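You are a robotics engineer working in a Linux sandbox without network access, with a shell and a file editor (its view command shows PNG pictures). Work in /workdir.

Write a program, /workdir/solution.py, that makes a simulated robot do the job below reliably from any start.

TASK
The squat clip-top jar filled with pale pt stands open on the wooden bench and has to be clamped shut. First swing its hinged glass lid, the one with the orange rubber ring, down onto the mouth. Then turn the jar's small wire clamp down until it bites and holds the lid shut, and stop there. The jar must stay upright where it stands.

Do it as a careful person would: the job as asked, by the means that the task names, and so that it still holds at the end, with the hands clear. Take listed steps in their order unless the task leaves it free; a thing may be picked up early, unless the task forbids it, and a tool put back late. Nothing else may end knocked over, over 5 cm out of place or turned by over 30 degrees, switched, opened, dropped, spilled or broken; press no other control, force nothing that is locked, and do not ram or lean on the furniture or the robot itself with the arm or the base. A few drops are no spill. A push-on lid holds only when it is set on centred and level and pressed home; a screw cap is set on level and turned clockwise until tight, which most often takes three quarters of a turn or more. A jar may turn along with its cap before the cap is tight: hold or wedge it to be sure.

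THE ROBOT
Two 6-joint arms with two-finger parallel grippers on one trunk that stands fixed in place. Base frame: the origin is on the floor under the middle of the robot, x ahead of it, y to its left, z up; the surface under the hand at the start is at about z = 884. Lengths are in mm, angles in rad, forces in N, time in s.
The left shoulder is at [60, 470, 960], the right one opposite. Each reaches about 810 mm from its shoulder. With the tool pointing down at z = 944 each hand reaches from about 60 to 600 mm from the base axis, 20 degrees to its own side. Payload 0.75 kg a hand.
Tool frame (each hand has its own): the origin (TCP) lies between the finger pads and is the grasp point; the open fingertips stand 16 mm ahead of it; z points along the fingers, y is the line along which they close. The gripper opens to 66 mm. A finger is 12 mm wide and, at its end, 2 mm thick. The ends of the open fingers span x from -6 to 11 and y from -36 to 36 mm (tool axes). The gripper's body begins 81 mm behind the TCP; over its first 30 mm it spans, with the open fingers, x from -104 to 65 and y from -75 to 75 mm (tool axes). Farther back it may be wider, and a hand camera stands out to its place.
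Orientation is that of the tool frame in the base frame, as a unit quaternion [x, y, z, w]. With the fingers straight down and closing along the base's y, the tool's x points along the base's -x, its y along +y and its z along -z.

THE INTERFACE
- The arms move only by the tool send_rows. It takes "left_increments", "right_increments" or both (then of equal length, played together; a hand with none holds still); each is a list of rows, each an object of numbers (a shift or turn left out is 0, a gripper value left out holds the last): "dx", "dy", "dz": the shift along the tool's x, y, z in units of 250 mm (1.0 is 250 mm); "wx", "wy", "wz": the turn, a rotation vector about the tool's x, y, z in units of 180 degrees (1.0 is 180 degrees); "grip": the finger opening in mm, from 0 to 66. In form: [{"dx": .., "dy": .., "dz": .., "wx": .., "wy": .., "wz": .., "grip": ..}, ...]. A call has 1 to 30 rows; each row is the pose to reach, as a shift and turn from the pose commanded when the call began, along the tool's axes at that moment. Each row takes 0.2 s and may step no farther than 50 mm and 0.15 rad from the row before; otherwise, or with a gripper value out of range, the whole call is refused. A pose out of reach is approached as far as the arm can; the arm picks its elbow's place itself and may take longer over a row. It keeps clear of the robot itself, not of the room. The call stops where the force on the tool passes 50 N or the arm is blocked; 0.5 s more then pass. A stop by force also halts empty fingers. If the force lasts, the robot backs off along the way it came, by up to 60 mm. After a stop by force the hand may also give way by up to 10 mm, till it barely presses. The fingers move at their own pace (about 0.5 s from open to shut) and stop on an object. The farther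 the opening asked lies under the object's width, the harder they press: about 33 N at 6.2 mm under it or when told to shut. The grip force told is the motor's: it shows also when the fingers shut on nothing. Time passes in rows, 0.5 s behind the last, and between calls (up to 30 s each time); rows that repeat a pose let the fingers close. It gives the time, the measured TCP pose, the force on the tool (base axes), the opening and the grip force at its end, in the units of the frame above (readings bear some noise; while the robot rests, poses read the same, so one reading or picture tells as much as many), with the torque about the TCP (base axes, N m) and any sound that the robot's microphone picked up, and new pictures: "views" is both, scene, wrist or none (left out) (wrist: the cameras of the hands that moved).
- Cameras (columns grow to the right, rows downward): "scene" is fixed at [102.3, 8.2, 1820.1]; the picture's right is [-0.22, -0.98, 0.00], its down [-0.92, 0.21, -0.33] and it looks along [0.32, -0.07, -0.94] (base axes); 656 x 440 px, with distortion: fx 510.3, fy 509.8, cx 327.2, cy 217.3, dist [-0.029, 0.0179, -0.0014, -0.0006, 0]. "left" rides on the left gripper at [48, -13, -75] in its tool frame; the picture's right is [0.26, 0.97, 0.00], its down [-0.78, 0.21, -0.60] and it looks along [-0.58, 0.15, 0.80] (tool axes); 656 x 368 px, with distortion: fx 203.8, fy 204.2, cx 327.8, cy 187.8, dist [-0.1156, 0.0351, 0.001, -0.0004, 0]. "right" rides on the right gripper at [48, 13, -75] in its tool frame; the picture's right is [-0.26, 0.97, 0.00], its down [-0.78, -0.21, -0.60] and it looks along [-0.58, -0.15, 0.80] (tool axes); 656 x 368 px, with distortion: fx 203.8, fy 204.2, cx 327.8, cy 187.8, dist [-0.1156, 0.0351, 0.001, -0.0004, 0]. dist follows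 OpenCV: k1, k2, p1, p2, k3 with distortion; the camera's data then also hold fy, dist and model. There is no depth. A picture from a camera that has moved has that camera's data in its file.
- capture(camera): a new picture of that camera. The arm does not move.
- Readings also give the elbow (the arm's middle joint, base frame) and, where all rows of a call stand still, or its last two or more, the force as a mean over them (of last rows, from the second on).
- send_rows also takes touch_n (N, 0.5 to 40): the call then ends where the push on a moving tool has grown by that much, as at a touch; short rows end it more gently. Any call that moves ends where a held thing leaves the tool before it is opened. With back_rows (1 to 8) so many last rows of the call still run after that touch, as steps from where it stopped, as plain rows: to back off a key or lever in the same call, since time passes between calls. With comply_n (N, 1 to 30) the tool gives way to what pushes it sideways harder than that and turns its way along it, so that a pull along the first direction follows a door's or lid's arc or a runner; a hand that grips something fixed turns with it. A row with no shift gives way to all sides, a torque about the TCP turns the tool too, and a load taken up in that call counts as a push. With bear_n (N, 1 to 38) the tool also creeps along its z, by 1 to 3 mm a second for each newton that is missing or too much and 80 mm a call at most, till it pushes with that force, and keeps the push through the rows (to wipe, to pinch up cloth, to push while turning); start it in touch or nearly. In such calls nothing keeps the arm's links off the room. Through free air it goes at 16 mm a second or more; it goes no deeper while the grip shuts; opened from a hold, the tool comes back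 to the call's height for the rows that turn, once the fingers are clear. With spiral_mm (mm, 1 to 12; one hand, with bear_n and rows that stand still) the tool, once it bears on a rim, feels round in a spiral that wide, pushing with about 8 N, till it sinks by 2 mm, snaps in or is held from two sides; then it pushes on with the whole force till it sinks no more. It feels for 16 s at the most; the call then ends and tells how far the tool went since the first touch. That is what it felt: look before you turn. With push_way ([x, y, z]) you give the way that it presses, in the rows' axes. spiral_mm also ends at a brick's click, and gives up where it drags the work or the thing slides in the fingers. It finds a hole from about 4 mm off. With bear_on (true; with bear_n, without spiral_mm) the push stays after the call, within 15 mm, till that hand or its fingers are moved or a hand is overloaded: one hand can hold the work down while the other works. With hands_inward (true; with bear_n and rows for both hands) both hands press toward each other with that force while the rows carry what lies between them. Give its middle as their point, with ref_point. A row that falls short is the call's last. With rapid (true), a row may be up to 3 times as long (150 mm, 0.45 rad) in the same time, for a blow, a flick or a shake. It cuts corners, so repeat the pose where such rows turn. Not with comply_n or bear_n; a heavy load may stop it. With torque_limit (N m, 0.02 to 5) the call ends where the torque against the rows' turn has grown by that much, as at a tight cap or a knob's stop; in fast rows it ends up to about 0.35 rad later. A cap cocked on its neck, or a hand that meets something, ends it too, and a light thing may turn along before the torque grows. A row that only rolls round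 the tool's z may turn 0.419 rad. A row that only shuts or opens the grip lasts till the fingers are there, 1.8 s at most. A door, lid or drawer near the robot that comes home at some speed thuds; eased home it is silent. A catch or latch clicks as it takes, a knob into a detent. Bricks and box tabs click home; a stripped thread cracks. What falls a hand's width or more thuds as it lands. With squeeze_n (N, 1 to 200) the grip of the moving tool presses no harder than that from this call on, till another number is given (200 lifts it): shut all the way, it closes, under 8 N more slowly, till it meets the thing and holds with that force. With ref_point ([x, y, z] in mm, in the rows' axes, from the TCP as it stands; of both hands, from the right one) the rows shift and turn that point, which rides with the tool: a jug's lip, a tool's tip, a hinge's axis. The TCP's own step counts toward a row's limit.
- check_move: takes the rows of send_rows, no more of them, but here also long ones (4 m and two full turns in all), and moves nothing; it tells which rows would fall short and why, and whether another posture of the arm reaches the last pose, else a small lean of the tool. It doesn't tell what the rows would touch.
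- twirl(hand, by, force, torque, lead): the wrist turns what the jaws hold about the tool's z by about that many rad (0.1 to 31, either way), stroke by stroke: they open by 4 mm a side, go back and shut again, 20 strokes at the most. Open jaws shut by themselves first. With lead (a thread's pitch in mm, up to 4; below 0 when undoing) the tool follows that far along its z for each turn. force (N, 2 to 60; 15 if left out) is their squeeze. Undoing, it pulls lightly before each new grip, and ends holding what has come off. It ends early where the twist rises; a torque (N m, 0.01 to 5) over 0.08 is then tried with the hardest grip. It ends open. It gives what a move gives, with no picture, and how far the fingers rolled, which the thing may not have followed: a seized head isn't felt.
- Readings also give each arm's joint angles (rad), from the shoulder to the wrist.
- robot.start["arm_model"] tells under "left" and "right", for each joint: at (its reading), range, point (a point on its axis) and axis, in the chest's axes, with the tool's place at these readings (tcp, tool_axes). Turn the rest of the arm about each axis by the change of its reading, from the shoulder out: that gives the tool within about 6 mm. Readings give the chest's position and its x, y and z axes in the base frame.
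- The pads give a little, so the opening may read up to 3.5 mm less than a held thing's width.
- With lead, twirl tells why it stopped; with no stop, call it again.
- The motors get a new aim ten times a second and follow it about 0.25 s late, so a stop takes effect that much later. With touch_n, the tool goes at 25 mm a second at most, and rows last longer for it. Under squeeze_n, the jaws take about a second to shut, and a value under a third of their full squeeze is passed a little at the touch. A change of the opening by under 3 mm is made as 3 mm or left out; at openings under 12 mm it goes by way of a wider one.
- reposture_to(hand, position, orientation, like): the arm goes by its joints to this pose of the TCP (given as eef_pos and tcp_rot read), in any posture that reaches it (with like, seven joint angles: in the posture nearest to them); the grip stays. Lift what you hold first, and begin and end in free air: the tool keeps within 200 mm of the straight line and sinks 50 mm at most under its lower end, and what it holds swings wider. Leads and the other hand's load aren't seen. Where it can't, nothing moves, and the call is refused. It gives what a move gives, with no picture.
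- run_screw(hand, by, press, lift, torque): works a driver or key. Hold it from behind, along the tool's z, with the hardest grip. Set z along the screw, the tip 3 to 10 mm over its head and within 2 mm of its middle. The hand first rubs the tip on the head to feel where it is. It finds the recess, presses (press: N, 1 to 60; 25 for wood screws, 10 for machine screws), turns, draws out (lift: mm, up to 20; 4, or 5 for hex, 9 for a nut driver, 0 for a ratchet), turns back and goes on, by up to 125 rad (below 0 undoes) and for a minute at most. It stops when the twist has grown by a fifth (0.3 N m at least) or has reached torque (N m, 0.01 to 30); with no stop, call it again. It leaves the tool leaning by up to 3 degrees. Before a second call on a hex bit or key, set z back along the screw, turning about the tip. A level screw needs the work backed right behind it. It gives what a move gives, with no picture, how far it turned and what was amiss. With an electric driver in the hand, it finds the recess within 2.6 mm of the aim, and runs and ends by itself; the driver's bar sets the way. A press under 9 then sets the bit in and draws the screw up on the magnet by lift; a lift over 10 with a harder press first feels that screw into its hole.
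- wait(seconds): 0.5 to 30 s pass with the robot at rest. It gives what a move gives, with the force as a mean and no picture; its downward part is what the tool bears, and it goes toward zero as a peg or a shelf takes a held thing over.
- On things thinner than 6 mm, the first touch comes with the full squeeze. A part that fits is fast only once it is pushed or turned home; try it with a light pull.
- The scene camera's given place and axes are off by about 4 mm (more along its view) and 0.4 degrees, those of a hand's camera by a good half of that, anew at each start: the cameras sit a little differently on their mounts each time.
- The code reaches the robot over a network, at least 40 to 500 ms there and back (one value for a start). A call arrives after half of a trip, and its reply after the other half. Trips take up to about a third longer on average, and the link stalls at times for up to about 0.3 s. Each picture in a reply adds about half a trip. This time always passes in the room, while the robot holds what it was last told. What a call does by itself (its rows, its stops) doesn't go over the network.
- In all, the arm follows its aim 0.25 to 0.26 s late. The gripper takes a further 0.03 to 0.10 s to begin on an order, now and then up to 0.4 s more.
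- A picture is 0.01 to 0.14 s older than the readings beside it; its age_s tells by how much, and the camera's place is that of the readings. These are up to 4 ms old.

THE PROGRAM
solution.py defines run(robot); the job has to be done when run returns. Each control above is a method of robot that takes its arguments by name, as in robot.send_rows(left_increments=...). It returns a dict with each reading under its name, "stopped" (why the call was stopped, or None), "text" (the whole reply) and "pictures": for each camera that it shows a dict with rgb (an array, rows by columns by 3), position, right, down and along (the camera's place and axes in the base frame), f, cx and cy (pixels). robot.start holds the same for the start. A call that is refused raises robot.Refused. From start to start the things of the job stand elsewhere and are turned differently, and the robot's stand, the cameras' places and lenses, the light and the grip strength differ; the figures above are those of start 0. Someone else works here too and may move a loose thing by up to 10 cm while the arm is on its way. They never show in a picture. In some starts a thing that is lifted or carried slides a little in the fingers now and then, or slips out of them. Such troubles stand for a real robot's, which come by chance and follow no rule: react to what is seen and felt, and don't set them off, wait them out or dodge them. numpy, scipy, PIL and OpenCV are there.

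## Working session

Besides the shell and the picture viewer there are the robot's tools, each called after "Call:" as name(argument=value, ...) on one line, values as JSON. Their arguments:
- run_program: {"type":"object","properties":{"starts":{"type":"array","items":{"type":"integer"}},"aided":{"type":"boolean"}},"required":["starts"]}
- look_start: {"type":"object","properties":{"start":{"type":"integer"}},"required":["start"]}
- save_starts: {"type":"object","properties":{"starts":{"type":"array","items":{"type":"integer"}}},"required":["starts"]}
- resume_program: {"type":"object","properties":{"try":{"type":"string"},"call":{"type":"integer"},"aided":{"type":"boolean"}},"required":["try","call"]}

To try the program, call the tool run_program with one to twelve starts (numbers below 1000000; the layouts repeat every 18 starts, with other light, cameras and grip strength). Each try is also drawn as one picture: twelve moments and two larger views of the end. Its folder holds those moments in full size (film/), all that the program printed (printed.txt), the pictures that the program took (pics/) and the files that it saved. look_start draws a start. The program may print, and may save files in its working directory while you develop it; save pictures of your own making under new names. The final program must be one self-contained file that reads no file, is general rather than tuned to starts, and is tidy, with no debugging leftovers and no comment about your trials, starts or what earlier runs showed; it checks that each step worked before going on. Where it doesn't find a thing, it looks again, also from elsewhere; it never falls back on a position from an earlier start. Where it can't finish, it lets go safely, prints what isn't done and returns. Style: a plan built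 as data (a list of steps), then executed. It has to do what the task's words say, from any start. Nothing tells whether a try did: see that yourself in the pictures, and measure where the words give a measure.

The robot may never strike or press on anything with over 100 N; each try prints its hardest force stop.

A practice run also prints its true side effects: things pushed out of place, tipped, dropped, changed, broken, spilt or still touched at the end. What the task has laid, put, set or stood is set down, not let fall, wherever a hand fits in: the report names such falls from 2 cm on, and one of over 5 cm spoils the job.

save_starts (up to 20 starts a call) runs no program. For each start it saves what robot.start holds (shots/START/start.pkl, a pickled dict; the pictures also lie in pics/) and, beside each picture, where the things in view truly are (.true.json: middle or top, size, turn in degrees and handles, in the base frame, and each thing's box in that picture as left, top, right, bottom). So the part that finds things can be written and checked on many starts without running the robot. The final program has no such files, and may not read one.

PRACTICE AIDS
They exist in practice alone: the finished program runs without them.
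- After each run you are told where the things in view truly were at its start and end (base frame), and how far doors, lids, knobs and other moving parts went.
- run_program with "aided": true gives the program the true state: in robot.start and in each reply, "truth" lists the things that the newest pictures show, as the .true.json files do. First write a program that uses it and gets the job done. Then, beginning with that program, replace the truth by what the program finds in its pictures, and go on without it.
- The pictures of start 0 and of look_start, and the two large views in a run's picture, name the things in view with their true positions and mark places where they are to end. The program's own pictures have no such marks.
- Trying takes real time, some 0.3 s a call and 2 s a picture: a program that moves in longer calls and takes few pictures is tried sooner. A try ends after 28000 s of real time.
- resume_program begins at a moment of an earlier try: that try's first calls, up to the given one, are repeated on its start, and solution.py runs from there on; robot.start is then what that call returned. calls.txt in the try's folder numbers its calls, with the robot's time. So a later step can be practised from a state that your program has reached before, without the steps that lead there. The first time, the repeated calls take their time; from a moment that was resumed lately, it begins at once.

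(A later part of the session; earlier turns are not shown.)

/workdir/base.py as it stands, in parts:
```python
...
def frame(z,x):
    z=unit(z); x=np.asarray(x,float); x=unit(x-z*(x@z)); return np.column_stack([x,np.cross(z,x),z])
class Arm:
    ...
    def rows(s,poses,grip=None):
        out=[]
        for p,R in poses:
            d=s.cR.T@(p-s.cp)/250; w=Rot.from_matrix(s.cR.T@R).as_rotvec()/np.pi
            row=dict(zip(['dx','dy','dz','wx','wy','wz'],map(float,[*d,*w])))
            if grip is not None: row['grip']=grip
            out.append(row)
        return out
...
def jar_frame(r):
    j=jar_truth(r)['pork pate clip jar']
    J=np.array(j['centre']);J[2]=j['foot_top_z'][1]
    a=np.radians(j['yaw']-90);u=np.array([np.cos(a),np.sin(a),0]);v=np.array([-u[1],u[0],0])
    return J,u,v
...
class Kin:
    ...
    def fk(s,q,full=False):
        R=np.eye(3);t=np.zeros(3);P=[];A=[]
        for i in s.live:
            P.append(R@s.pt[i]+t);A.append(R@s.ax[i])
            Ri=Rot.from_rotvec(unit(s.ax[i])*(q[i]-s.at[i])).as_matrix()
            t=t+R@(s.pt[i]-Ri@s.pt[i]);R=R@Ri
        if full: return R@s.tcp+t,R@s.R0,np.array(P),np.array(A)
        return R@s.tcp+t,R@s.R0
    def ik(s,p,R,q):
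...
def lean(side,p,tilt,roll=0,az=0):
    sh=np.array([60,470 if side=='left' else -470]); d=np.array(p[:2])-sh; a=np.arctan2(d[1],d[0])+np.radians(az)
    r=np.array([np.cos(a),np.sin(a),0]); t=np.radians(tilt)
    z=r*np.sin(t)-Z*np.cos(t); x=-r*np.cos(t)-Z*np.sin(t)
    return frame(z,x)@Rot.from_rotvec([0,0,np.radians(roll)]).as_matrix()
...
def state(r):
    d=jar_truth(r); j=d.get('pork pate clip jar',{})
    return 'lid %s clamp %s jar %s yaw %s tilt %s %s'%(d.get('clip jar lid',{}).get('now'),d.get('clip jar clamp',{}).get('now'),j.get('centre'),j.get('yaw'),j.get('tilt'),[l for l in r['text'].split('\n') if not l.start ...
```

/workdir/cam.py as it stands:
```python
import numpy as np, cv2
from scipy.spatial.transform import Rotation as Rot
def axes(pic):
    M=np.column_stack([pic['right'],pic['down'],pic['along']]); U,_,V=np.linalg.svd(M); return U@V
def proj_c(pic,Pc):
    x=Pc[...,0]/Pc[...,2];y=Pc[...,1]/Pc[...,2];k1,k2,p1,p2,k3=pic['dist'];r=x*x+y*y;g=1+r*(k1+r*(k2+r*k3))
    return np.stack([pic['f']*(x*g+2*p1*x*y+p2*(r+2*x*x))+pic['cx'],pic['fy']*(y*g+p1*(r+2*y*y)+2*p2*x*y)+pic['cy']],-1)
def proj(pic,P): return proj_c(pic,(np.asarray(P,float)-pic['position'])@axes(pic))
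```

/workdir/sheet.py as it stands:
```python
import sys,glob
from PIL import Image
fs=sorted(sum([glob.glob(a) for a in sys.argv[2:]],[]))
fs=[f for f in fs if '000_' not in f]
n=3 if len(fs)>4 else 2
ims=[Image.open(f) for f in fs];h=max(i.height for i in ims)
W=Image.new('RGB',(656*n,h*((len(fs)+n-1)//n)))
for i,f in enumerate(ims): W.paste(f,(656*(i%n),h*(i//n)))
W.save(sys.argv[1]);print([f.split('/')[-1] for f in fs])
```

Call:
run_program(starts=[0,8], aided=true)

```text
start 0: the program ran to its end; ended at 108 s after 61 calls; force stops 0; side effects: none; picture: runs/006_start0/film.png
truly, at the start (base frame, mm): clip jar lid middle [465.0, -146.0, 1008.0], turned to 125.0 degrees (shut 0.0, open 125.0); clip jar clamp middle [375.0, -22.0, 953.0], turned to 80.0 degrees (shut 0.0, open 80.0); pork pate clip jar middle [416.0, -78.0, 926.0], turned -144.0 degrees; tomato middle [393.0, -350.0, 912.0], turned -96.0 degrees; tomato middle [326.0, -367.0, 911.0], turned -126.0 degrees; tomato middle [456.0, -378.0, 912.0], turned 12.0 degrees; tomato middle [401.0, -419.0, 911.0], turned 172.0 degrees; tomato middle [333.0, -442.0, 911.0], turned 5.0 degrees; kernel bowl middle [567.0, -249.0, 907.0], turned -178.0 degrees; crown cap middle [531.0, 242.0, 891.0], turned -178.0 degrees; tomato middle [386.0, -486.0, 913.0], turned -56.0 degrees; tomato tray middle [390.0, -485.0, 909.0], turned -88.0 degrees; tomato middle [322.0, -511.0, 912.0], turned -174.0 degrees; crown cap middle [530.0, 279.0, 891.0], turned -178.0 degrees; tomato middle [460.0, -477.0, 912.0], turned 54.0 degrees; crown cap dish middle [549.0, 261.0, 893.0], turned -178.0 degrees
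truly, at the end (base frame, mm): clip jar lid middle [465.0, -146.0, 1008.0], turned to 125.0 degrees (shut 0.0, open 125.0); clip jar clamp middle [375.0, -22.0, 953.0], turned to 80.0 degrees (shut 0.0, open 80.0); tomato middle [333.0, -442.0, 911.0], turned 5.0 degrees; tomato middle [322.0, -511.0, 912.0], turned -174.0 degrees; tomato middle [386.0, -486.0, 913.0], turned -56.0 degrees; tomato middle [326.0, -367.0, 911.0], turned -126.0 degrees; tomato middle [401.0, -419.0, 911.0], turned 172.0 degrees; tomato tray middle [390.0, -485.0, 909.0], turned -88.0 degrees; tomato middle [384.0, -555.0, 912.0], turned 117.0 degrees; tomato middle [393.0, -350.0, 912.0], turned -96.0 degrees; tomato middle [460.0, -477.0, 912.0], turned 54.0 degrees; tomato middle [456.0, -378.0, 912.0], turned 12.0 degrees; tomato middle [357.0, -619.0, 912.0], turned 117.0 degrees; tomato middle [453.0, -550.0, 913.0], turned -171.0 degrees; juice bottle middle [555.0, 531.0, 996.0], turned -162.0 degrees; tomato middle [465.0, -618.0, 912.0], turned 163.0 degrees
truly, parts that move: clip jar lid turns from 0 (shut) to 125 (open) degrees: 125 at the start, 125 to 125 on the way, 125 at the end; clip jar clamp turns from 0 (shut) to 80 (open) degrees: 80 at the start, 80 to 80 on the way, 80 at the end; crown capper ram slides from 0 (shut) to 42 (open) mm: -0 at the start, -0 to -0 on the way, -0 at the end; cherry stoner plunger slides from 0 (shut) to 58 (open) mm: -0 at the start, -0 to -0 on the way, -0 at the end; walnut cracker lever turns from 0 (shut) to 77 (open) degrees: -0 at the start, -0 to -0 on the way, -0 at the end
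.093  0.747  0.126] None
right cmd [ 339.5  -43.3 1227. ] err [  1.1   4.6 -18.2] [-2.   1.3  0.2] f [ 0.2  0.7 -7.4] q [ 0.983 -0.042  0.     1.449  0.049  0.703  0.182] None
right cmd [ 310.8  -44.4 1094. ] err [ 1.1 -1.1  8.8] [ 0.8 -1.  -0.2] f [2.3 2.1 5.4] q [0.986 0.    0.    1.606 0.171 0.805 0.19 ] None
right cmd [ 305.4  -24.1 1207.6] err [  2.4   2.7 -18.7] [-2.1  1.1 -0.3] f [ 1.  -0.2 -7.5] q [ 1.014 -0.019  0.     1.445  0.19   0.775 -0.094] None
right cmd [ 268.8    8.2 1184. ] err [ 2.1 -1.1  2.9] [-0.1 -0.6 -0. ] f [3.9 6.6 9. ] q [ 1.103 -0.021  0.     1.494  0.22   0.658  0.119] None
creep [ 0.002  0.     0.     0.003  0.    -0.002  0.003]
right cmd [ 325.3  -45.  1129.7] err [-1.6  1.9  5.2] [ 0.8 -0.   0.1] f [2.7 5.  4.6] q [ 1.061 -0.019  0.     1.569 -0.161  0.761 -0.047] None
right cmd [ 291.6  -66.5 1224.4] err [  1.5   4.6 -14.4] [-1.5  0.6 -0.2] f [-0.7  0.6 -9.8] q [ 1.005 -0.108  0.     1.433  0.134  0.951 -0.209] None
right cmd [ 301.4  -76.4 1091. ] err [-0.4  0.7  9.4] [ 1.1 -0.9 -0. ] f [1.5 1.9 5.8] q [ 1.04  -0.024  0.     1.578 -0.051  1.007  0.288] None
right cmd [ 299.8  -43.6 1144.2] err [-2.3 -1.8 -7.2] [-1.4  0.3 -0.1] f [-4.9 -8.1 -7.2] q [ 0.997 -0.024  0.     1.525  0.202  0.904 -0.113] None
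right cmd [ 337.3  -57.3 1180.4] err [  1.3   2.8 -18. ] [-2.1  1.6 -0.2] f [ 0.4  0.  -7.3] q [ 1.052 -0.028  0.     1.504 -0.251  0.82  -0.042] None
right cmd [ 307.4  -77.3 1108.8] err [ 2.2  3.4 -7.1] [-0.9 -0.1  0.3] f [ 8.6 15.   5.2] q [ 0.972 -0.03   0.     1.599  0.103  0.944  0.234] None
creep [ 0.    -0.001  0.     0.003  0.003  0.     0.002]
right cmd [ 287.   -56.1 1199.9] err [  2.5   2.6 -16.6] [-1.8  0.8 -0.3] f [ 0.4 -0.4 -8. ] q [ 1.011 -0.119  0.     1.548  0.182  0.827  0.197] None
right cmd [ 259.7  -21.9 1197. ] err [-1.5 -4.8 -1.5] [-0.3  0.4 -0.5] f [ -5.6 -14.   -9.7] q [ 1.107 -0.103  0.     1.515  0.148  0.794  0.061] None
right cmd [ 346.2  -58.3 1179.5] err [-3.8 -2.7  0.7] [-0.2  0.   0.2] f [ -9.6 -11.5 -10.6] q [ 0.901 -0.042  0.     1.468  0.216  0.846 -0.012] None
right cmd [ 305.8  -69.5 1209.4] err [ 3.4  4.1 -7. ] [-0.5  0.8 -0.3] f [ 7.9 13.6  6.7] q [ 1.08  -0.11   0.     1.477 -0.192  0.887 -0.079] None
right cmd [ 393.1  -67.3 1159.2] err [-3.7 -0.2  8.3] [ 0.4 -0.3  0.2] f [0.4 1.7 7. ] q [ 0.955 -0.005  0.     1.51  -0.288  0.696  0.232] None
right cmd [ 300. -450. 1160.] err [ 3.8  0.1 -2.2] [0.7 0.2 0. ] f [11.5  1.1  9.5] q [ 0.072 -0.438  0.     1.677  0.014  1.73  -0.009] None

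start 8: the program ran to its end; ended at 124 s after 61 calls; force stops 0; side effects: none; picture: runs/006_start8/film.png
truly, at the start (base frame, mm): clip jar lid middle [491.0, 46.0, 998.0], turned to 125.0 degrees (shut 0.0, open 125.0); clip jar clamp middle [625.0, 119.0, 943.0], turned to 80.0 degrees (shut 0.0, open 80.0); tomato middle [355.0, -217.0, 901.0], turned -133.0 degrees; tomato middle [424.0, -208.0, 902.0], turned -103.0 degrees; tomato middle [353.0, -292.0, 901.0], turned -2.0 degrees; tomato middle [423.0, -277.0, 901.0], turned 165.0 degrees; tomato middle [483.0, -243.0, 902.0], turned 6.0 degrees; tomato middle [334.0, -360.0, 902.0], turned 179.0 degrees; tomato middle [401.0, -342.0, 902.0], turned -63.0 degrees; tomato tray middle [405.0, -342.0, 899.0], turned -95.0 degrees; pork pate clip jar middle [564.0, 86.0, 916.0], turned 119.0 degrees; tomato middle [475.0, -342.0, 902.0], turned 47.0 degrees; kernel bowl middle [608.0, -128.0, 896.0], turned 175.0 degrees; tomato middle [390.0, -411.0, 902.0], turned 110.0 degrees
truly, at the end (base frame, mm): clip jar lid middle [491.0, 46.0, 998.0], turned to 125.0 degrees (shut 0.0, open 125.0); clip jar clamp middle [625.0, 119.0, 943.0], turned to 80.0 degrees (shut 0.0, open 80.0); tomato middle [356.0, -471.0, 902.0], turned 110.0 degrees; tomato middle [390.0, -411.0, 902.0], turned 110.0 degrees; tomato middle [334.0, -360.0, 902.0], turned 179.0 degrees; tomato middle [401.0, -342.0, 902.0], turned -63.0 degrees; tomato middle [459.0, -413.0, 903.0], turned -178.0 degrees; tomato middle [463.0, -482.0, 902.0], turned 156.0 degrees; tomato middle [353.0, -292.0, 901.0], turned -2.0 degrees; tomato tray middle [405.0, -342.0, 899.0], turned -95.0 degrees; tomato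 middle [475.0, -342.0, 902.0], turned 47.0 degrees; wiping cloth middle [382.0, -611.0, 876.0], its own corners [[475.0, -519.0, 874.0], [298.0, -504.0, 874.0], [276.0, -701.0, 874.0], [474.0, -716.0, 874.0]], 97% lying open; tomato middle [423.0, -277.0, 901.0], turned 165.0 degrees; tomato middle [355.0, -217.0, 901.0], turned -133.0 degrees; tomato middle [424.0, -208.0, 902.0], turned -103.0 degrees; tomato middle [483.0, -243.0, 902.0], turned 6.0 degrees
truly, parts that move: clip jar lid turns from 0 (shut) to 125 (open) degrees: 125 at the start, 125 to 125 on the way, 125 at the end; clip jar clamp turns from 0 (shut) to 80 (open) degrees: 80 at the start, 80 to 80 on the way, 80 at the end
468  0.096  0.74   0.126] None
right cmd [ 339.5  -43.3 1227. ] err [  0.8   2.9 -16.6] [-1.6  1.4  0.4] f [ 1.7  2.  -4.6] q [ 0.977 -0.049  0.     1.454  0.059  0.7    0.175] None
right cmd [ 310.8  -44.4 1094. ] err [-0.2 -1.7 11.8] [ 0.8 -1.  -0.3] f [1.  0.4 5.5] q [ 0.988 -0.005  0.     1.602  0.166  0.81   0.201] None
right cmd [ 305.5  -24.1 1207.5] err [  3.    4.1 -15.4] [-1.9  1.2 -0.2] f [ 1.4  0.6 -5.3] q [ 1.012 -0.014  0.     1.431  0.195  0.78  -0.098] None
right cmd [ 268.8    8.2 1184. ] err [ 2.  -0.4 -4.7] [-0.9 -0.4 -0.1] f [ 6.5 10.4  7.6] q [ 1.107 -0.016  0.     1.506  0.213  0.653  0.126] None
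creep [ 0.001  0.     0.     0.004  0.    -0.004  0.001]
right cmd [ 325.3  -45.  1129.7] err [-1.9  3.   0.8] [0.6 0.3 0. ] f [4.7 7.2 4.7] q [ 1.063 -0.014  0.     1.574 -0.164  0.756 -0.04 ] None
right cmd [ 291.7  -66.5 1224.4] err [ -0.6  -0.2 -11.2] [-1.1  0.5 -0.1] f [-1.6  1.9 -8.5] q [ 1.002 -0.127  0.     1.447  0.141  0.949 -0.215] None
right cmd [ 301.4  -76.4 1091. ] err [-1.9 -0.4  8.6] [ 1.3 -0.7 -0. ] f [1.7 0.9 4.4] q [ 1.042 -0.033  0.     1.59  -0.047  0.998  0.29 ] None
right cmd [ 299.8  -43.7 1144.2] err [-3.8 -3.2 -5.4] [-1.1  0.3 -0.1] f [-4.5 -5.  -6.5] q [ 0.997 -0.031  0.     1.531  0.204  0.904 -0.11 ] None
right cmd [ 337.2  -57.2 1180.4] err [  1.    0.7 -14.9] [-1.5  1.1 -0.4] f [ 2.4  2.7 -3.8] q [ 1.052 -0.038  0.     1.511 -0.257  0.812 -0.035] None
right cmd [ 307.4  -77.3 1108.8] err [ 0.2  3.1 -3. ] [-0.6 -0.   0.2] f [ 6.3 12.6  4.2] q [ 0.976 -0.038  0.     1.597  0.103  0.948  0.239] None
creep [0.    0.    0.    0.003 0.002 0.    0.004]
right cmd [ 287.1  -56.1 1199.9] err [  4.   -2.  -12.3] [-1.7  0.9 -0.4] f [ 2.4  2.1 -4. ] q [ 0.998 -0.127  0.     1.543  0.197  0.843  0.183] None
right cmd [ 259.7  -22.  1197. ] err [ 0.8 -7.4  2.7] [-0.   0.1 -0.3] f [-4.6 -9.4 -4.4] q [ 1.098 -0.108  0.     1.506  0.155  0.803  0.049] None
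right cmd [ 346.2  -58.4 1179.5] err [-2.  -3.2  2.5] [ 0.3 -0.1  0.1] f [-10.7 -10.3 -11.2] q [ 0.897 -0.044  0.     1.468  0.225  0.84  -0.017] None
right cmd [ 305.7  -69.5 1209.4] err [ 2.   2.9 -4.6] [-0.3  0.8 -0.3] f [ 6.5 12.4  6.2] q [ 1.082 -0.117  0.     1.477 -0.19   0.892 -0.075] None
right cmd [ 393.1  -67.2 1159.2] err [-4.7 -4.5 11. ] [ 0.7 -0.4  0.2] f [0.3 2.2 7.3] q [ 0.949 -0.019  0.     1.522 -0.276  0.691  0.22 ] None
right cmd [ 300. -450. 1160.] err [ 3.5 -3.  -1.1] [0.7 0.2 0. ] f [9.6 1.5 8.8] q [ 0.056 -0.438  0.     1.674  0.017  1.733 -0.026] None
```

View /workdir/pics/s.png

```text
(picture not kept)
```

```bash
cd /workdir; for d in $(ls -d runs/* | tail -2); do grep creep $d/printed.txt | head -4; python3 -c "
import pickle,numpy as np
np.set_printoptions(precision=1,suppress=True,linewidth=150)
log=pickle.load(open('$d/log.pkl','rb'))
for side in ('left','right'):
    L=[l for l in log if l[0]==side]
    e=np.array([l[1]-l[3] for l in L])*1000;d=np.array([l[3]-l[2] for l in L])
    print(side,'fk err',np.abs([l[5]-l[7][0] for l in L]).max(0))
    for j in (0,1,3,4,5,6):
        a=e[d[:,j]>.004,j];b=e[d[:,j]<-.004,j]
        print(j,'+ %.1f (%.1f)  - %.1f (%.1f)'%(a.mean(),a.std(),b.mean(),b.std()))
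"; done
```

```text
creep [0.001 0.    0.    0.    0.002 0.002 0.003]
creep [ 0.    -0.002  0.     0.     0.    -0.002 -0.002]
creep [-0.001  0.     0.     0.002 -0.002  0.     0.   ]
creep [ 0.001  0.     0.     0.    -0.002  0.001  0.003]
left fk err [0.6 0.5 1.1]
0 + 4.6 (1.6)  - -2.0 (1.5)
1 + 16.0 (1.8)  - -13.6 (1.8)
3 + 2.5 (3.3)  - -14.4 (1.4)
4 + 2.7 (3.9)  - -3.4 (4.4)
5 + 2.3 (3.6)  - -7.2 (3.1)
6 + 6.1 (4.1)  - -3.6 (4.6)
right fk err [0.7 0.7 1.1]
0 + 1.6 (2.9)  - -3.4 (2.5)
1 + 12.6 (1.2)  - -21.6 (1.6)
3 + 7.3 (3.2)  - -13.3 (2.9)
4 + 8.0 (5.0)  - -2.6 (6.2)
5 + 1.6 (3.0)  - -7.0 (4.6)
6 + 3.3 (4.9)  - -6.2 (4.4)
creep [ 0.     0.     0.    -0.002  0.002  0.004  0.   ]
creep [ 0.     0.     0.     0.    -0.001  0.    -0.002]
creep [-0.002  0.     0.     0.    -0.002  0.     0.002]
creep [ 0.004 -0.002  0.     0.    -0.004  0.     0.005]
left fk err [0.8 0.6 1. ]
0 + 0.8 (4.2)  - -4.2 (5.0)
1 + 12.9 (3.2)  - -15.4 (6.8)
3 + 1.9 (4.4)  - -13.6 (8.2)
4 + 6.8 (6.3)  - -1.4 (7.1)
5 + 5.7 (4.5)  - -3.5 (5.8)
6 + 0.5 (5.6)  - -3.7 (6.7)
right fk err [0.6 0.6 0.7]
0 + 2.6 (4.4)  - -3.6 (3.8)
1 + 17.9 (3.6)  - -13.6 (6.3)
3 + 1.9 (4.5)  - -15.1 (6.8)
4 + 5.5 (6.2)  - -3.5 (4.3)
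5 + 3.7 (5.9)  - -7.6 (4.0)
6 + -1.1 (7.0)  - -3.9 (6.6)
```

```bash
cd /workdir; cat > tri.py <<'E'
from cam import *
import pickle
s=pickle.load(open('shots/0/start.pkl','rb'));p=dict(s['pictures']['left'])
R=Rot.from_quat(s['left_tcp_rot']).as_matrix();o=R.T@(p['position']-s['left_eef_pos']);A=R.T@axes(p);print(o,A)
K=np.array([[p['f'],0,p['cx']],[0,p['fy'],p['cy']],[0,0,1]])
def ray(X,Y):
    x=cv2.undistortPointsIter(np.array([[[X/2-.25,108+Y/2-.25]]]),K,p['dist'],None,None,(3,50,1e-6))[0,0];return A@[*x,1]
for n,a,b,sg in [('tip',(787,110),(665,77),1),('knuck out',(1247,380),(975,300),1),('knuck base',(1080,392),(793,348),1),('bot',(860,487),(665,475),1),('hole',(1038,446),(757,425),1),('rect',(1165,467),(838,433),1),('k front',(945,243),(730,197),1),('k top',(1088,335),(800,270),1),('apex in',(805,172),(671,93),1),('Ltip',(527,44),(662,77),-1),('Lrect',(85,255),(570,335),-1)]:
    r1=ray(*a);r2=ray(*b);o1=o-[0,33*sg,0]
    t=np.linalg.lstsq(np.c_[r1,-r2],o-o1,rcond=None)[0]
    print(n,(o1+r1*t[0]).round(1),(o+r2*t[1]).round(1))
for n,a in [('tip',(527,44)),('tip2',(527,78)),('bot',(335,441)),('kf',(370,120)),('kt',(280,100)),('kt2',(178,215)),('kb',(178,260))]:
    r=ray(*a);print(n,(o+r*(-33-o[1])/r[1]).round(1))
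E
python3 tri.py
cat >> base.py <<'E'
LAG=np.array([3,15,0,9,4,4,4])/1000
class Hand(Arm):
    def __init__(s,robot,side):
        s.K=Kin(robot.start,side); Arm.__init__(s,robot,side)
        s.bias=np.array([0,0,0,-5,0,-2,0])/1000; s.s=np.zeros(7); s.qd=s.q.copy()
    def read(s,r):
        Arm.read(s,r); q=s.K.ik(s.p,s.K.fk(s.q)[1],s.q)
        if q is not None: s.q=q
    def play(s,qs,grip=None,learn=True,say=False,**kw):
        prev=s.q; poses=[]; q0=s.q.copy()
        for q in qs:
            s.s=np.clip(s.s+(q-prev)/.0015,-1,1); prev=q
            p,R=s.K.fk(q+s.bias+LAG*s.s); poses.append((p,Rot.from_matrix(R).as_matrix()))
        poses.append(poses[-1])
        for i in range(0,len(poses),30):
            ch=poses[i:i+30]
            r=s.robot.send_rows(**{s.side+'_increments':s.rows(ch,grip)},**(kw if i+30>=len(poses) else {}))
            s.cp,s.cR=ch[-1]; s.read(r)
            if r['stopped']: print(r['text']);raise SystemError
        s.qd=qs[-1]; e=s.qd-s.q
        if learn: s.bias+=.6*e*((np.abs(s.s)>.9))
        if say: print(s.side,'err',(s.p-s.K.fk(s.qd)[0]).round(1),'f',s.f,state(r))
        return r
    def to(s,p,R,joint=False,step=20,**kw):
        p=np.array(p,float);p0,R0=s.K.fk(s.qd); w=Rot.from_matrix(R0.T@R).as_rotvec()
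        n=int(max(1,np.ceil(np.linalg.norm(p-p0)/step),np.ceil(np.linalg.norm(w)/.08)))
        qs=[];q=s.qd
        if joint:
            q1=s.K.ik(p,R,q);n=int(n*1.3)+1; qs=[q+(q1-q)*k/n for k in range(1,n+1)]
        else:
            for k in range(1,n+1):
                q=s.K.ik(p0+(p-p0)*k/n,R0@Rot.from_rotvec(w*k/n).as_matrix(),q);qs.append(q)
        assert all((q>=s.K.rng[:,0]).all() and (q<=s.K.rng[:,1]).all() for q in qs)
        return s.play(qs,**kw)
E
cat base.py > solution.py; cat >> solution.py <<'E'
def run(robot):
    J,u,v=jar_frame(robot.start)
    L=Hand(robot,'left');Rr=Hand(robot,'right')
    p=J+u*170+Z*60
    L.to(p,lean('left',p,30),True,say=True)
    def lp(a,s=70,n=20):
        a=np.radians(a); return J+u*(-50+s*np.cos(a)-n*np.sin(a))+Z*(2+s*np.sin(a)+n*np.cos(a))-v*5
    R=frame(-v*np.sin(.9)-Z*np.cos(.9)+u*.3,-u)
    Rr.to(lp(140)+Z*120+v*90-R[:,2]*16,R,True,grip=0,say=True)
    Rr.to(lp(140)+Z*30+v*70-R[:,2]*16,R,say=True)
    Rr.to(lp(140)-R[:,2]*16,R,views='both',say=True)
    for a in range(130,-1,-10):
        Rr.to(lp(a)-R[:,2]*16,R,step=3,views='both' if a in(100,40,0) else 'none',say=True,learn=False)
    Rr.to(lp(0)+Z*60+v*80-R[:,2]*16,R,grip=66,views='both',say=True)
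    def cp(a,s=34,n=6):
        a=np.radians(a); return J+u*(50+s*np.sin(a)+n*np.cos(a))+Z*(-14-s*np.cos(a)+n*np.sin(a))
    R=lean('left',p,40)
    L.to(cp(80)+Z*25-R[:,2]*16,R,grip=0,views='wrist',say=True)
    for a in range(90,-21,-10):
        L.to(cp(a)-R[:,2]*16,R,step=3,views='wrist' if a in(70,30,0) else 'none',say=True,learn=False)
    L.to(cp(0)+u*50+Z*30-R[:,2]*16,R,views='both',say=True)
E
```

```text
[ 46.7950292  -12.5562135  -74.25730095] [[ 2.56513565e-01 -7.75177540e-01 -5.77321896e-01]
 [ 9.66540460e-01  2.06081673e-01  1.52741227e-01]
 [ 5.73893504e-04 -5.97185168e-01  8.02103201e-01]]
tip [ 5.4  0.5 17.1] [ 5.9  0.5 17.3]
knuck out [ 22.4  23.1 -56.1] [ 24.6  23.4 -54.2]
knuck base [ 18.    6.8 -58.1] [ 18.6   6.8 -57.2]
bot [-20.9   6.7 -57. ] [-20.8   6.7 -56.7]
hole [ 10.9   6.3 -60.7] [ 10.9   6.3 -60.6]
rect [ 17.7   9.5 -63.3] [ 17.7   9.5 -63.4]
k front [ 17.    4.5 -37.7] [ 17.3   4.5 -37.5]
k top [ 23.2   5.2 -55.1] [ 24.5   5.3 -53.8]
apex in [  5.9  -3.6 -10.7] [14.  -1.1 -7.2]
Ltip [ 5.9 -0.2 17.4] [ 5.7 -0.2 17.3]
Lrect [ 17.4 -11.5 -57.7] [ 17.3 -11.5 -57.9]
tip [  6.3 -33.   16.5]
tip2 [ -4.3 -33.   19.9]
bot [ -6.8 -33.  -60.6]
kf [ 22.8 -33.  -44.1]
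kt [ 29.7 -33.  -52.7]
kt2 [ 27.2 -33.  -60.6]
kb [ 24.9 -33.  -61.7]
```

Call:
run_program(starts=[0], aided=true)

```text
start 0: the program ran to its end; ended at 72 s after 34 calls; force stops 0; side effects: none; picture: runs/007_start0/film.png
truly, at the start (base frame, mm): clip jar lid middle [465.0, -146.0, 1008.0], turned to 125.0 degrees (shut 0.0, open 125.0); clip jar clamp middle [375.0, -22.0, 953.0], turned to 80.0 degrees (shut 0.0, open 80.0); pork pate clip jar middle [416.0, -78.0, 926.0], turned -144.0 degrees; tomato middle [393.0, -350.0, 912.0], turned -96.0 degrees; tomato middle [326.0, -367.0, 911.0], turned -126.0 degrees; tomato middle [456.0, -378.0, 912.0], turned 12.0 degrees; tomato middle [401.0, -419.0, 911.0], turned 172.0 degrees; tomato middle [333.0, -442.0, 911.0], turned 5.0 degrees; kernel bowl middle [567.0, -249.0, 907.0], turned -178.0 degrees; crown cap middle [531.0, 242.0, 891.0], turned -178.0 degrees; tomato middle [386.0, -486.0, 913.0], turned -56.0 degrees; tomato tray middle [390.0, -485.0, 909.0], turned -88.0 degrees; tomato middle [322.0, -511.0, 912.0], turned -174.0 degrees; crown cap middle [530.0, 279.0, 891.0], turned -178.0 degrees; tomato middle [460.0, -477.0, 912.0], turned 54.0 degrees; crown cap dish middle [549.0, 261.0, 893.0], turned -178.0 degrees
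truly, at the end (base frame, mm): clip jar lid middle [379.0, -101.0, 977.0], turned to -0.0 degrees (shut 0.0, open 125.0); clip jar clamp middle [329.0, -52.0, 953.0], turned to 79.9 degrees (shut 0.0, open 80.0); pork pate clip jar middle [379.0, -101.0, 926.0], turned -135.0 degrees; tomato middle [393.0, -350.0, 912.0], turned -96.0 degrees; crown cap middle [531.0, 242.0, 891.0], turned -178.0 degrees; stoned cherry dish middle [614.0, 133.0, 902.0], turned -178.0 degrees; tomato middle [326.0, -367.0, 911.0], turned -126.0 degrees; crown cap middle [568.0, 243.0, 891.0], turned -178.0 degrees; crown cap dish middle [549.0, 261.0, 893.0], turned -178.0 degrees; kernel bowl middle [567.0, -249.0, 907.0], turned -178.0 degrees; crown cap middle [530.0, 279.0, 891.0], turned -178.0 degrees; tomato middle [456.0, -378.0, 912.0], turned 12.0 degrees; crown cap middle [567.0, 280.0, 891.0], turned -178.0 degrees; tomato middle [401.0, -419.0, 911.0], turned 172.0 degrees; tomato middle [333.0, -442.0, 911.0], turned 5.0 degrees; cherry stoner plunger middle [699.0, 136.0, 1139.0], slid to -0.0 (shut 0.0, open 58.0)
truly, parts that move: clip jar lid turns from 0 (shut) to 125 (open) degrees: 125 at the start, -0 to 125 on the way, -0 at the end; clip jar clamp turns from 0 (shut) to 80 (open) degrees: 80 at the start, 79.9 to 80 on the way, 79.9 at the end; cherry stoner plunger slides from 0 (shut) to 58 (open) mm: -0 at the start, -0 to -0 on the way, -0 at the end; tomato mill crank turns from 0 (shut) to 360 (open) degrees: -0 at the start, -0 to -0 on the way, -0 at the end; walnut cracker lever turns from 0 (shut) to 77 (open) degrees: -0 at the start, -0 to -0 on the way, -0 at the end
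139.0 tilt 0 []
right err [-0.4  0.3  0.6] f [6.  2.2 6.5] lid 2.7 clamp 79.9 jar [416.0, -71.0, 926.0] yaw -139.0 tilt 0 []
right err [-0.8  0.4 -0.1] f [ 2.9 -0.8  6.9] lid -0.0 clamp 79.9 jar [416.0, -71.0, 926.0] yaw -139.0 tilt 0 ['heard: thud']
right err [-0.2  0.1  0.6] f [4.  0.4 6.5] lid -0.0 clamp 79.9 jar [416.0, -71.0, 926.0] yaw -139.0 tilt 0 []
right err [-0.6 -0.2 -0.2] f [3.7 1.4 6.8] lid -0.0 clamp 79.9 jar [416.0, -71.0, 926.0] yaw -139.0 tilt 0 []
right err [-0.4 -0.2  0.3] f [2.9 0.2 6.9] lid -0.0 clamp 79.9 jar [416.0, -71.0, 926.0] yaw -139.0 tilt 0 []
right err [-1.1  0.6 -0.4] f [3.4 0.9 6.4] lid -0.0 clamp 79.9 jar [416.0, -71.0, 926.0] yaw -139.0 tilt 0 []
right err [-1.3  0.4  0.6] f [3.1 0.  6.8] lid -0.0 clamp 79.9 jar [416.0, -71.0, 926.0] yaw -139.0 tilt 0 []
right err [-1.  -0.7 -0.1] f [11.8 11.3  0.9] lid -0.0 clamp 79.9 jar [379.0, -101.0, 926.0] yaw -135.0 tilt 0 []
left err [-0.8 -1.1  1.2] f [-8.8 13.7 -1.5] lid -0.0 clamp 79.9 jar [379.0, -101.0, 926.0] yaw -135.0 tilt 0 []
left err [ 0.2  0.8 -2. ] f [ 2.4 -3.7  5.7] lid -0.0 clamp 79.9 jar [379.0, -101.0, 926.0] yaw -135.0 tilt 0 []
left err [1.1 1.3 0.1] f [ 1.5 -2.2  6.5] lid -0.0 clamp 79.9 jar [379.0, -101.0, 926.0] yaw -135.0 tilt 0 []
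left err [-1.5 -0.7 -0.8] f [ 2.4 -3.8  6.6] lid -0.0 clamp 79.9 jar [379.0, -101.0, 926.0] yaw -135.0 tilt 0 []
left err [-0.6 -0.6  0.7] f [-2.2  2.5  4.1] lid -0.0 clamp 79.9 jar [379.0, -101.0, 926.0] yaw -135.0 tilt 0 []
left err [ 0.7 -0.3  0.4] f [-9.7 12.6  0.9] lid -0.0 clamp 79.9 jar [379.0, -101.0, 926.0] yaw -135.0 tilt 0 []
left err [ 1.  -0.5  0.8] f [-8.1 13.3 -1.1] lid -0.0 clamp 79.9 jar [379.0, -101.0, 926.0] yaw -135.0 tilt 0 []
left err [0.2 0.1 0.2] f [-8.4 12.9 -0.3] lid -0.0 clamp 79.9 jar [379.0, -101.0, 926.0] yaw -135.0 tilt 0 []
left err [-0.  -0.   0.2] f [-9.  13.8  0.7] lid -0.0 clamp 79.9 jar [379.0, -101.0, 926.0] yaw -135.0 tilt 0 []
left err [ 0.1 -0.7  0.2] f [-9.6 14.3 -1.3] lid -0.0 clamp 79.9 jar [379.0, -101.0, 926.0] yaw -135.0 tilt 0 []
left err [-0.   0.8  0. ] f [-9.7 13.8 -0.1] lid -0.0 clamp 79.9 jar [379.0, -101.0, 926.0] yaw -135.0 tilt 0 []
left err [ 0.2  0.  -0.1] f [-10.6  16.   -0.8] lid -0.0 clamp 79.9 jar [379.0, -101.0, 926.0] yaw -135.0 tilt 0 []
left err [ 0.  -0.2 -0.2] f [-10.   15.2  -2. ] lid -0.0 clamp 79.9 jar [379.0, -101.0, 926.0] yaw -135.0 tilt 0 []
left err [-0.3  1.  -2.7] f [ 10.7 -15.    0.8] lid -0.0 clamp 79.9 jar [379.0, -101.0, 926.0] yaw -135.0 tilt 0 []
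```

```bash
cd /workdir; d=$(ls -d runs/* | tail -1); head -12 $d/printed.txt; python3 sheet.py pics/s.png "$d/pics/*scene.png" $(ls $d/pics/*right.png | sed -n '2,3p;5p')
```

```text
left err [ 1.3  0.6 -1.9] f [  8.8 -14.7   4.2] lid 125.0 clamp 80.0 jar [416.0, -78.0, 926.0] yaw -144.0 tilt 0 []
right err [ 1.4 -1.1 -0. ] f [13.8  5.9  6.2] lid 125.0 clamp 80.0 jar [416.0, -78.0, 926.0] yaw -144.0 tilt 0 []
right err [-0.4  1.4  0.4] f [ 2.  -0.5  5.7] lid 125.0 clamp 80.0 jar [416.0, -78.0, 926.0] yaw -144.0 tilt 0 []
right err [ 0.6  1.2 -0.6] f [-12.8  -7.9  -1.1] lid 125.0 clamp 80.0 jar [416.0, -72.0, 926.0] yaw -139.0 tilt 0 []
right err [-0.4 -0.  -3.6] f [-0.1 -0.6 -9.2] lid 120.2 clamp 79.9 jar [416.0, -71.0, 926.0] yaw -139.0 tilt 0 []
right err [ 0.1 -0.4 -4.2] f [ -0.7   0.6 -10. ] lid 113.6 clamp 79.9 jar [416.0, -71.0, 926.0] yaw -139.0 tilt 0 []
right err [ 0.6 -0.7 -3.2] f [-0.2 -0.5 -9. ] lid 106.4 clamp 79.9 jar [416.0, -71.0, 926.0] yaw -139.0 tilt 0 []
right err [ 1.  -0.  -1.3] f [ 5.2  2.  -5.1] lid 98.3 clamp 79.9 jar [416.0, -71.0, 926.0] yaw -139.0 tilt 0 []
right err [ 0.3 -0.5 -2.4] f [-0.1 -1.7 -8.5] lid 89.6 clamp 79.9 jar [416.0, -71.0, 926.0] yaw -139.0 tilt 0 []
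right err [ 0.   0.1 -2.3] f [-0.6 -1.  -8.2] lid 79.6 clamp 79.9 jar [416.0, -71.0, 926.0] yaw -139.0 tilt 0 []
right err [-0.3  0.1 -2. ] f [ 0.9 -0.8 -7.7] lid 69.8 clamp 79.9 jar [416.0, -71.0, 926.0] yaw -139.0 tilt 0 []
right err [-0.4  0.3  0.6] f [6.  2.2 6.5] lid 2.7 clamp 79.9 jar [416.0, -71.0, 926.0] yaw -139.0 tilt 0 []
['007_right.png', '007_scene.png', '012_right.png', '012_scene.png', '019_scene.png', '024_right.png', '024_scene.png', '025_scene.png', '042_scene.png']
```

View /workdir/pics/s.png

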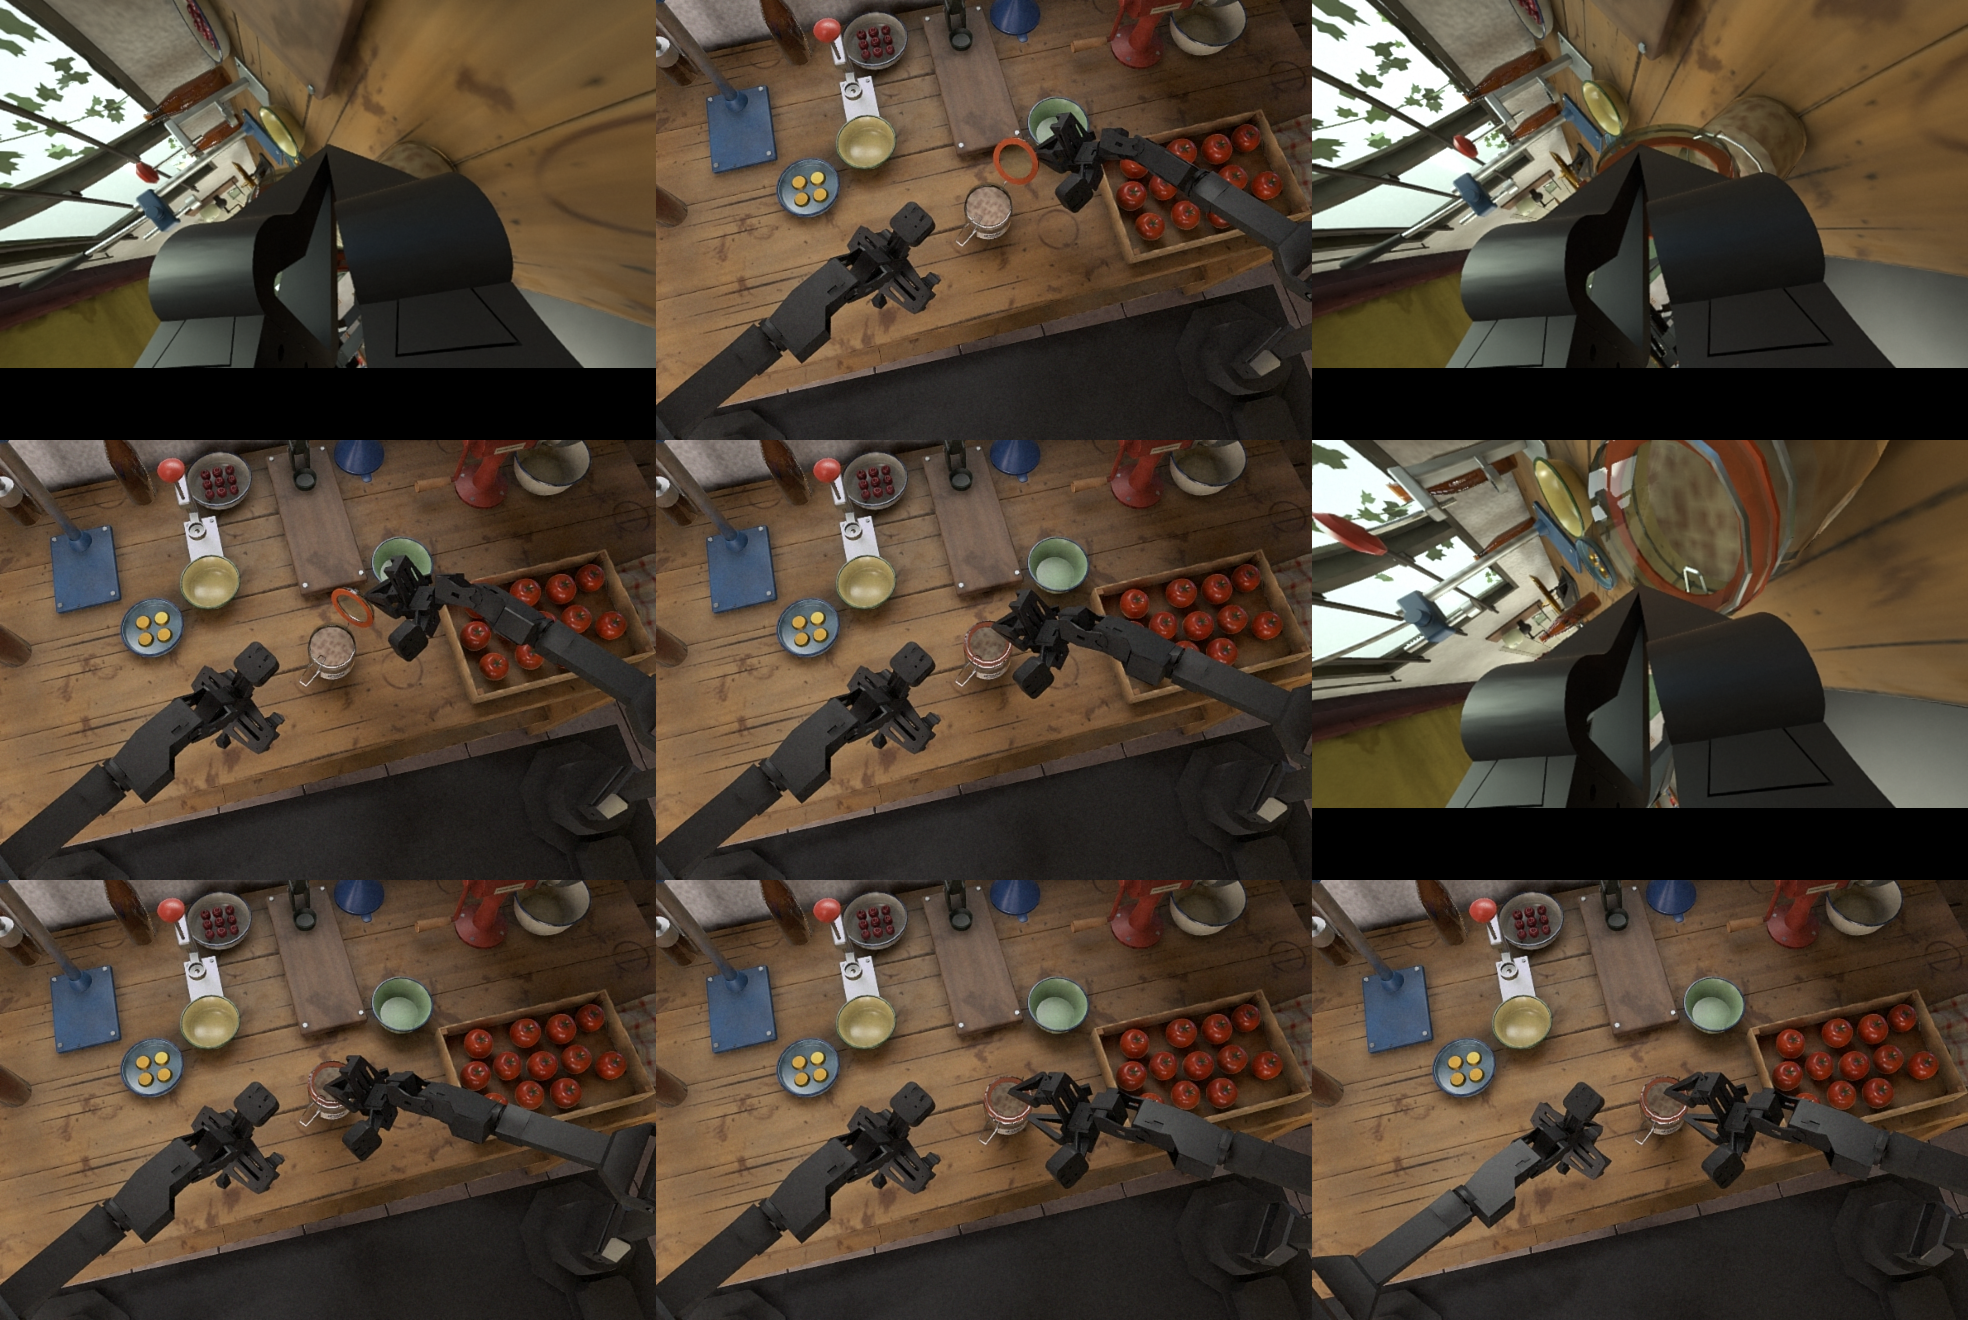

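```bash
cd /workdir; cat base.py > solution.py; cat >> solution.py <<'E'
def run(robot):
    J,u,v=jar_frame(robot.start)
    L=Hand(robot,'left');Rr=Hand(robot,'right')
    p=J+u*170+Z*60
    L.to(p,lean('left',p,30),True)
    def lp(a,s=70,n=20):
        a=np.radians(a); return J+u*(-50+s*np.cos(a)-n*np.sin(a))+Z*(2+s*np.sin(a)+n*np.cos(a))-v*5
    R=frame(-v*np.sin(.9)-Z*np.cos(.9)+u*.3,-u)
    Rr.to(lp(150)+Z*120+v*90-R[:,2]*16,R,True,grip=0)
    Rr.to(lp(150)+Z*30+v*70-u*10-R[:,2]*16,R)
    Rr.to(lp(150)-u*10-R[:,2]*16,R,say=True)
    for a in (130,110,90,75,70,65,60,55,50):
        r=Rr.to(lp(a)-R[:,2]*16,R,step=3,say=True,learn=False)
    r=Rr.to(lp(50)+Z*30+v*120-R[:,2]*16,R,views='scene',say=True)
    J,u,v=jar_frame(r)
    def cp(a,s=34,n=6):
        a=np.radians(a); return J+u*(50+s*np.sin(a)+n*np.cos(a))+Z*(-14-s*np.cos(a)+n*np.sin(a))
    R=lean('left',p,40)
    L.to(cp(80)+Z*25-R[:,2]*16,R,grip=0,views='wrist',say=True)
    for a in range(90,-21,-10):
        L.to(cp(a)-R[:,2]*16,R,step=3,views='wrist' if a in(70,50,30,0) else 'none',say=True,learn=False)
    L.to(cp(0)+u*50+Z*0-R[:,2]*16,R,views='wrist',say=True)
E
```

```text
(no output)
```

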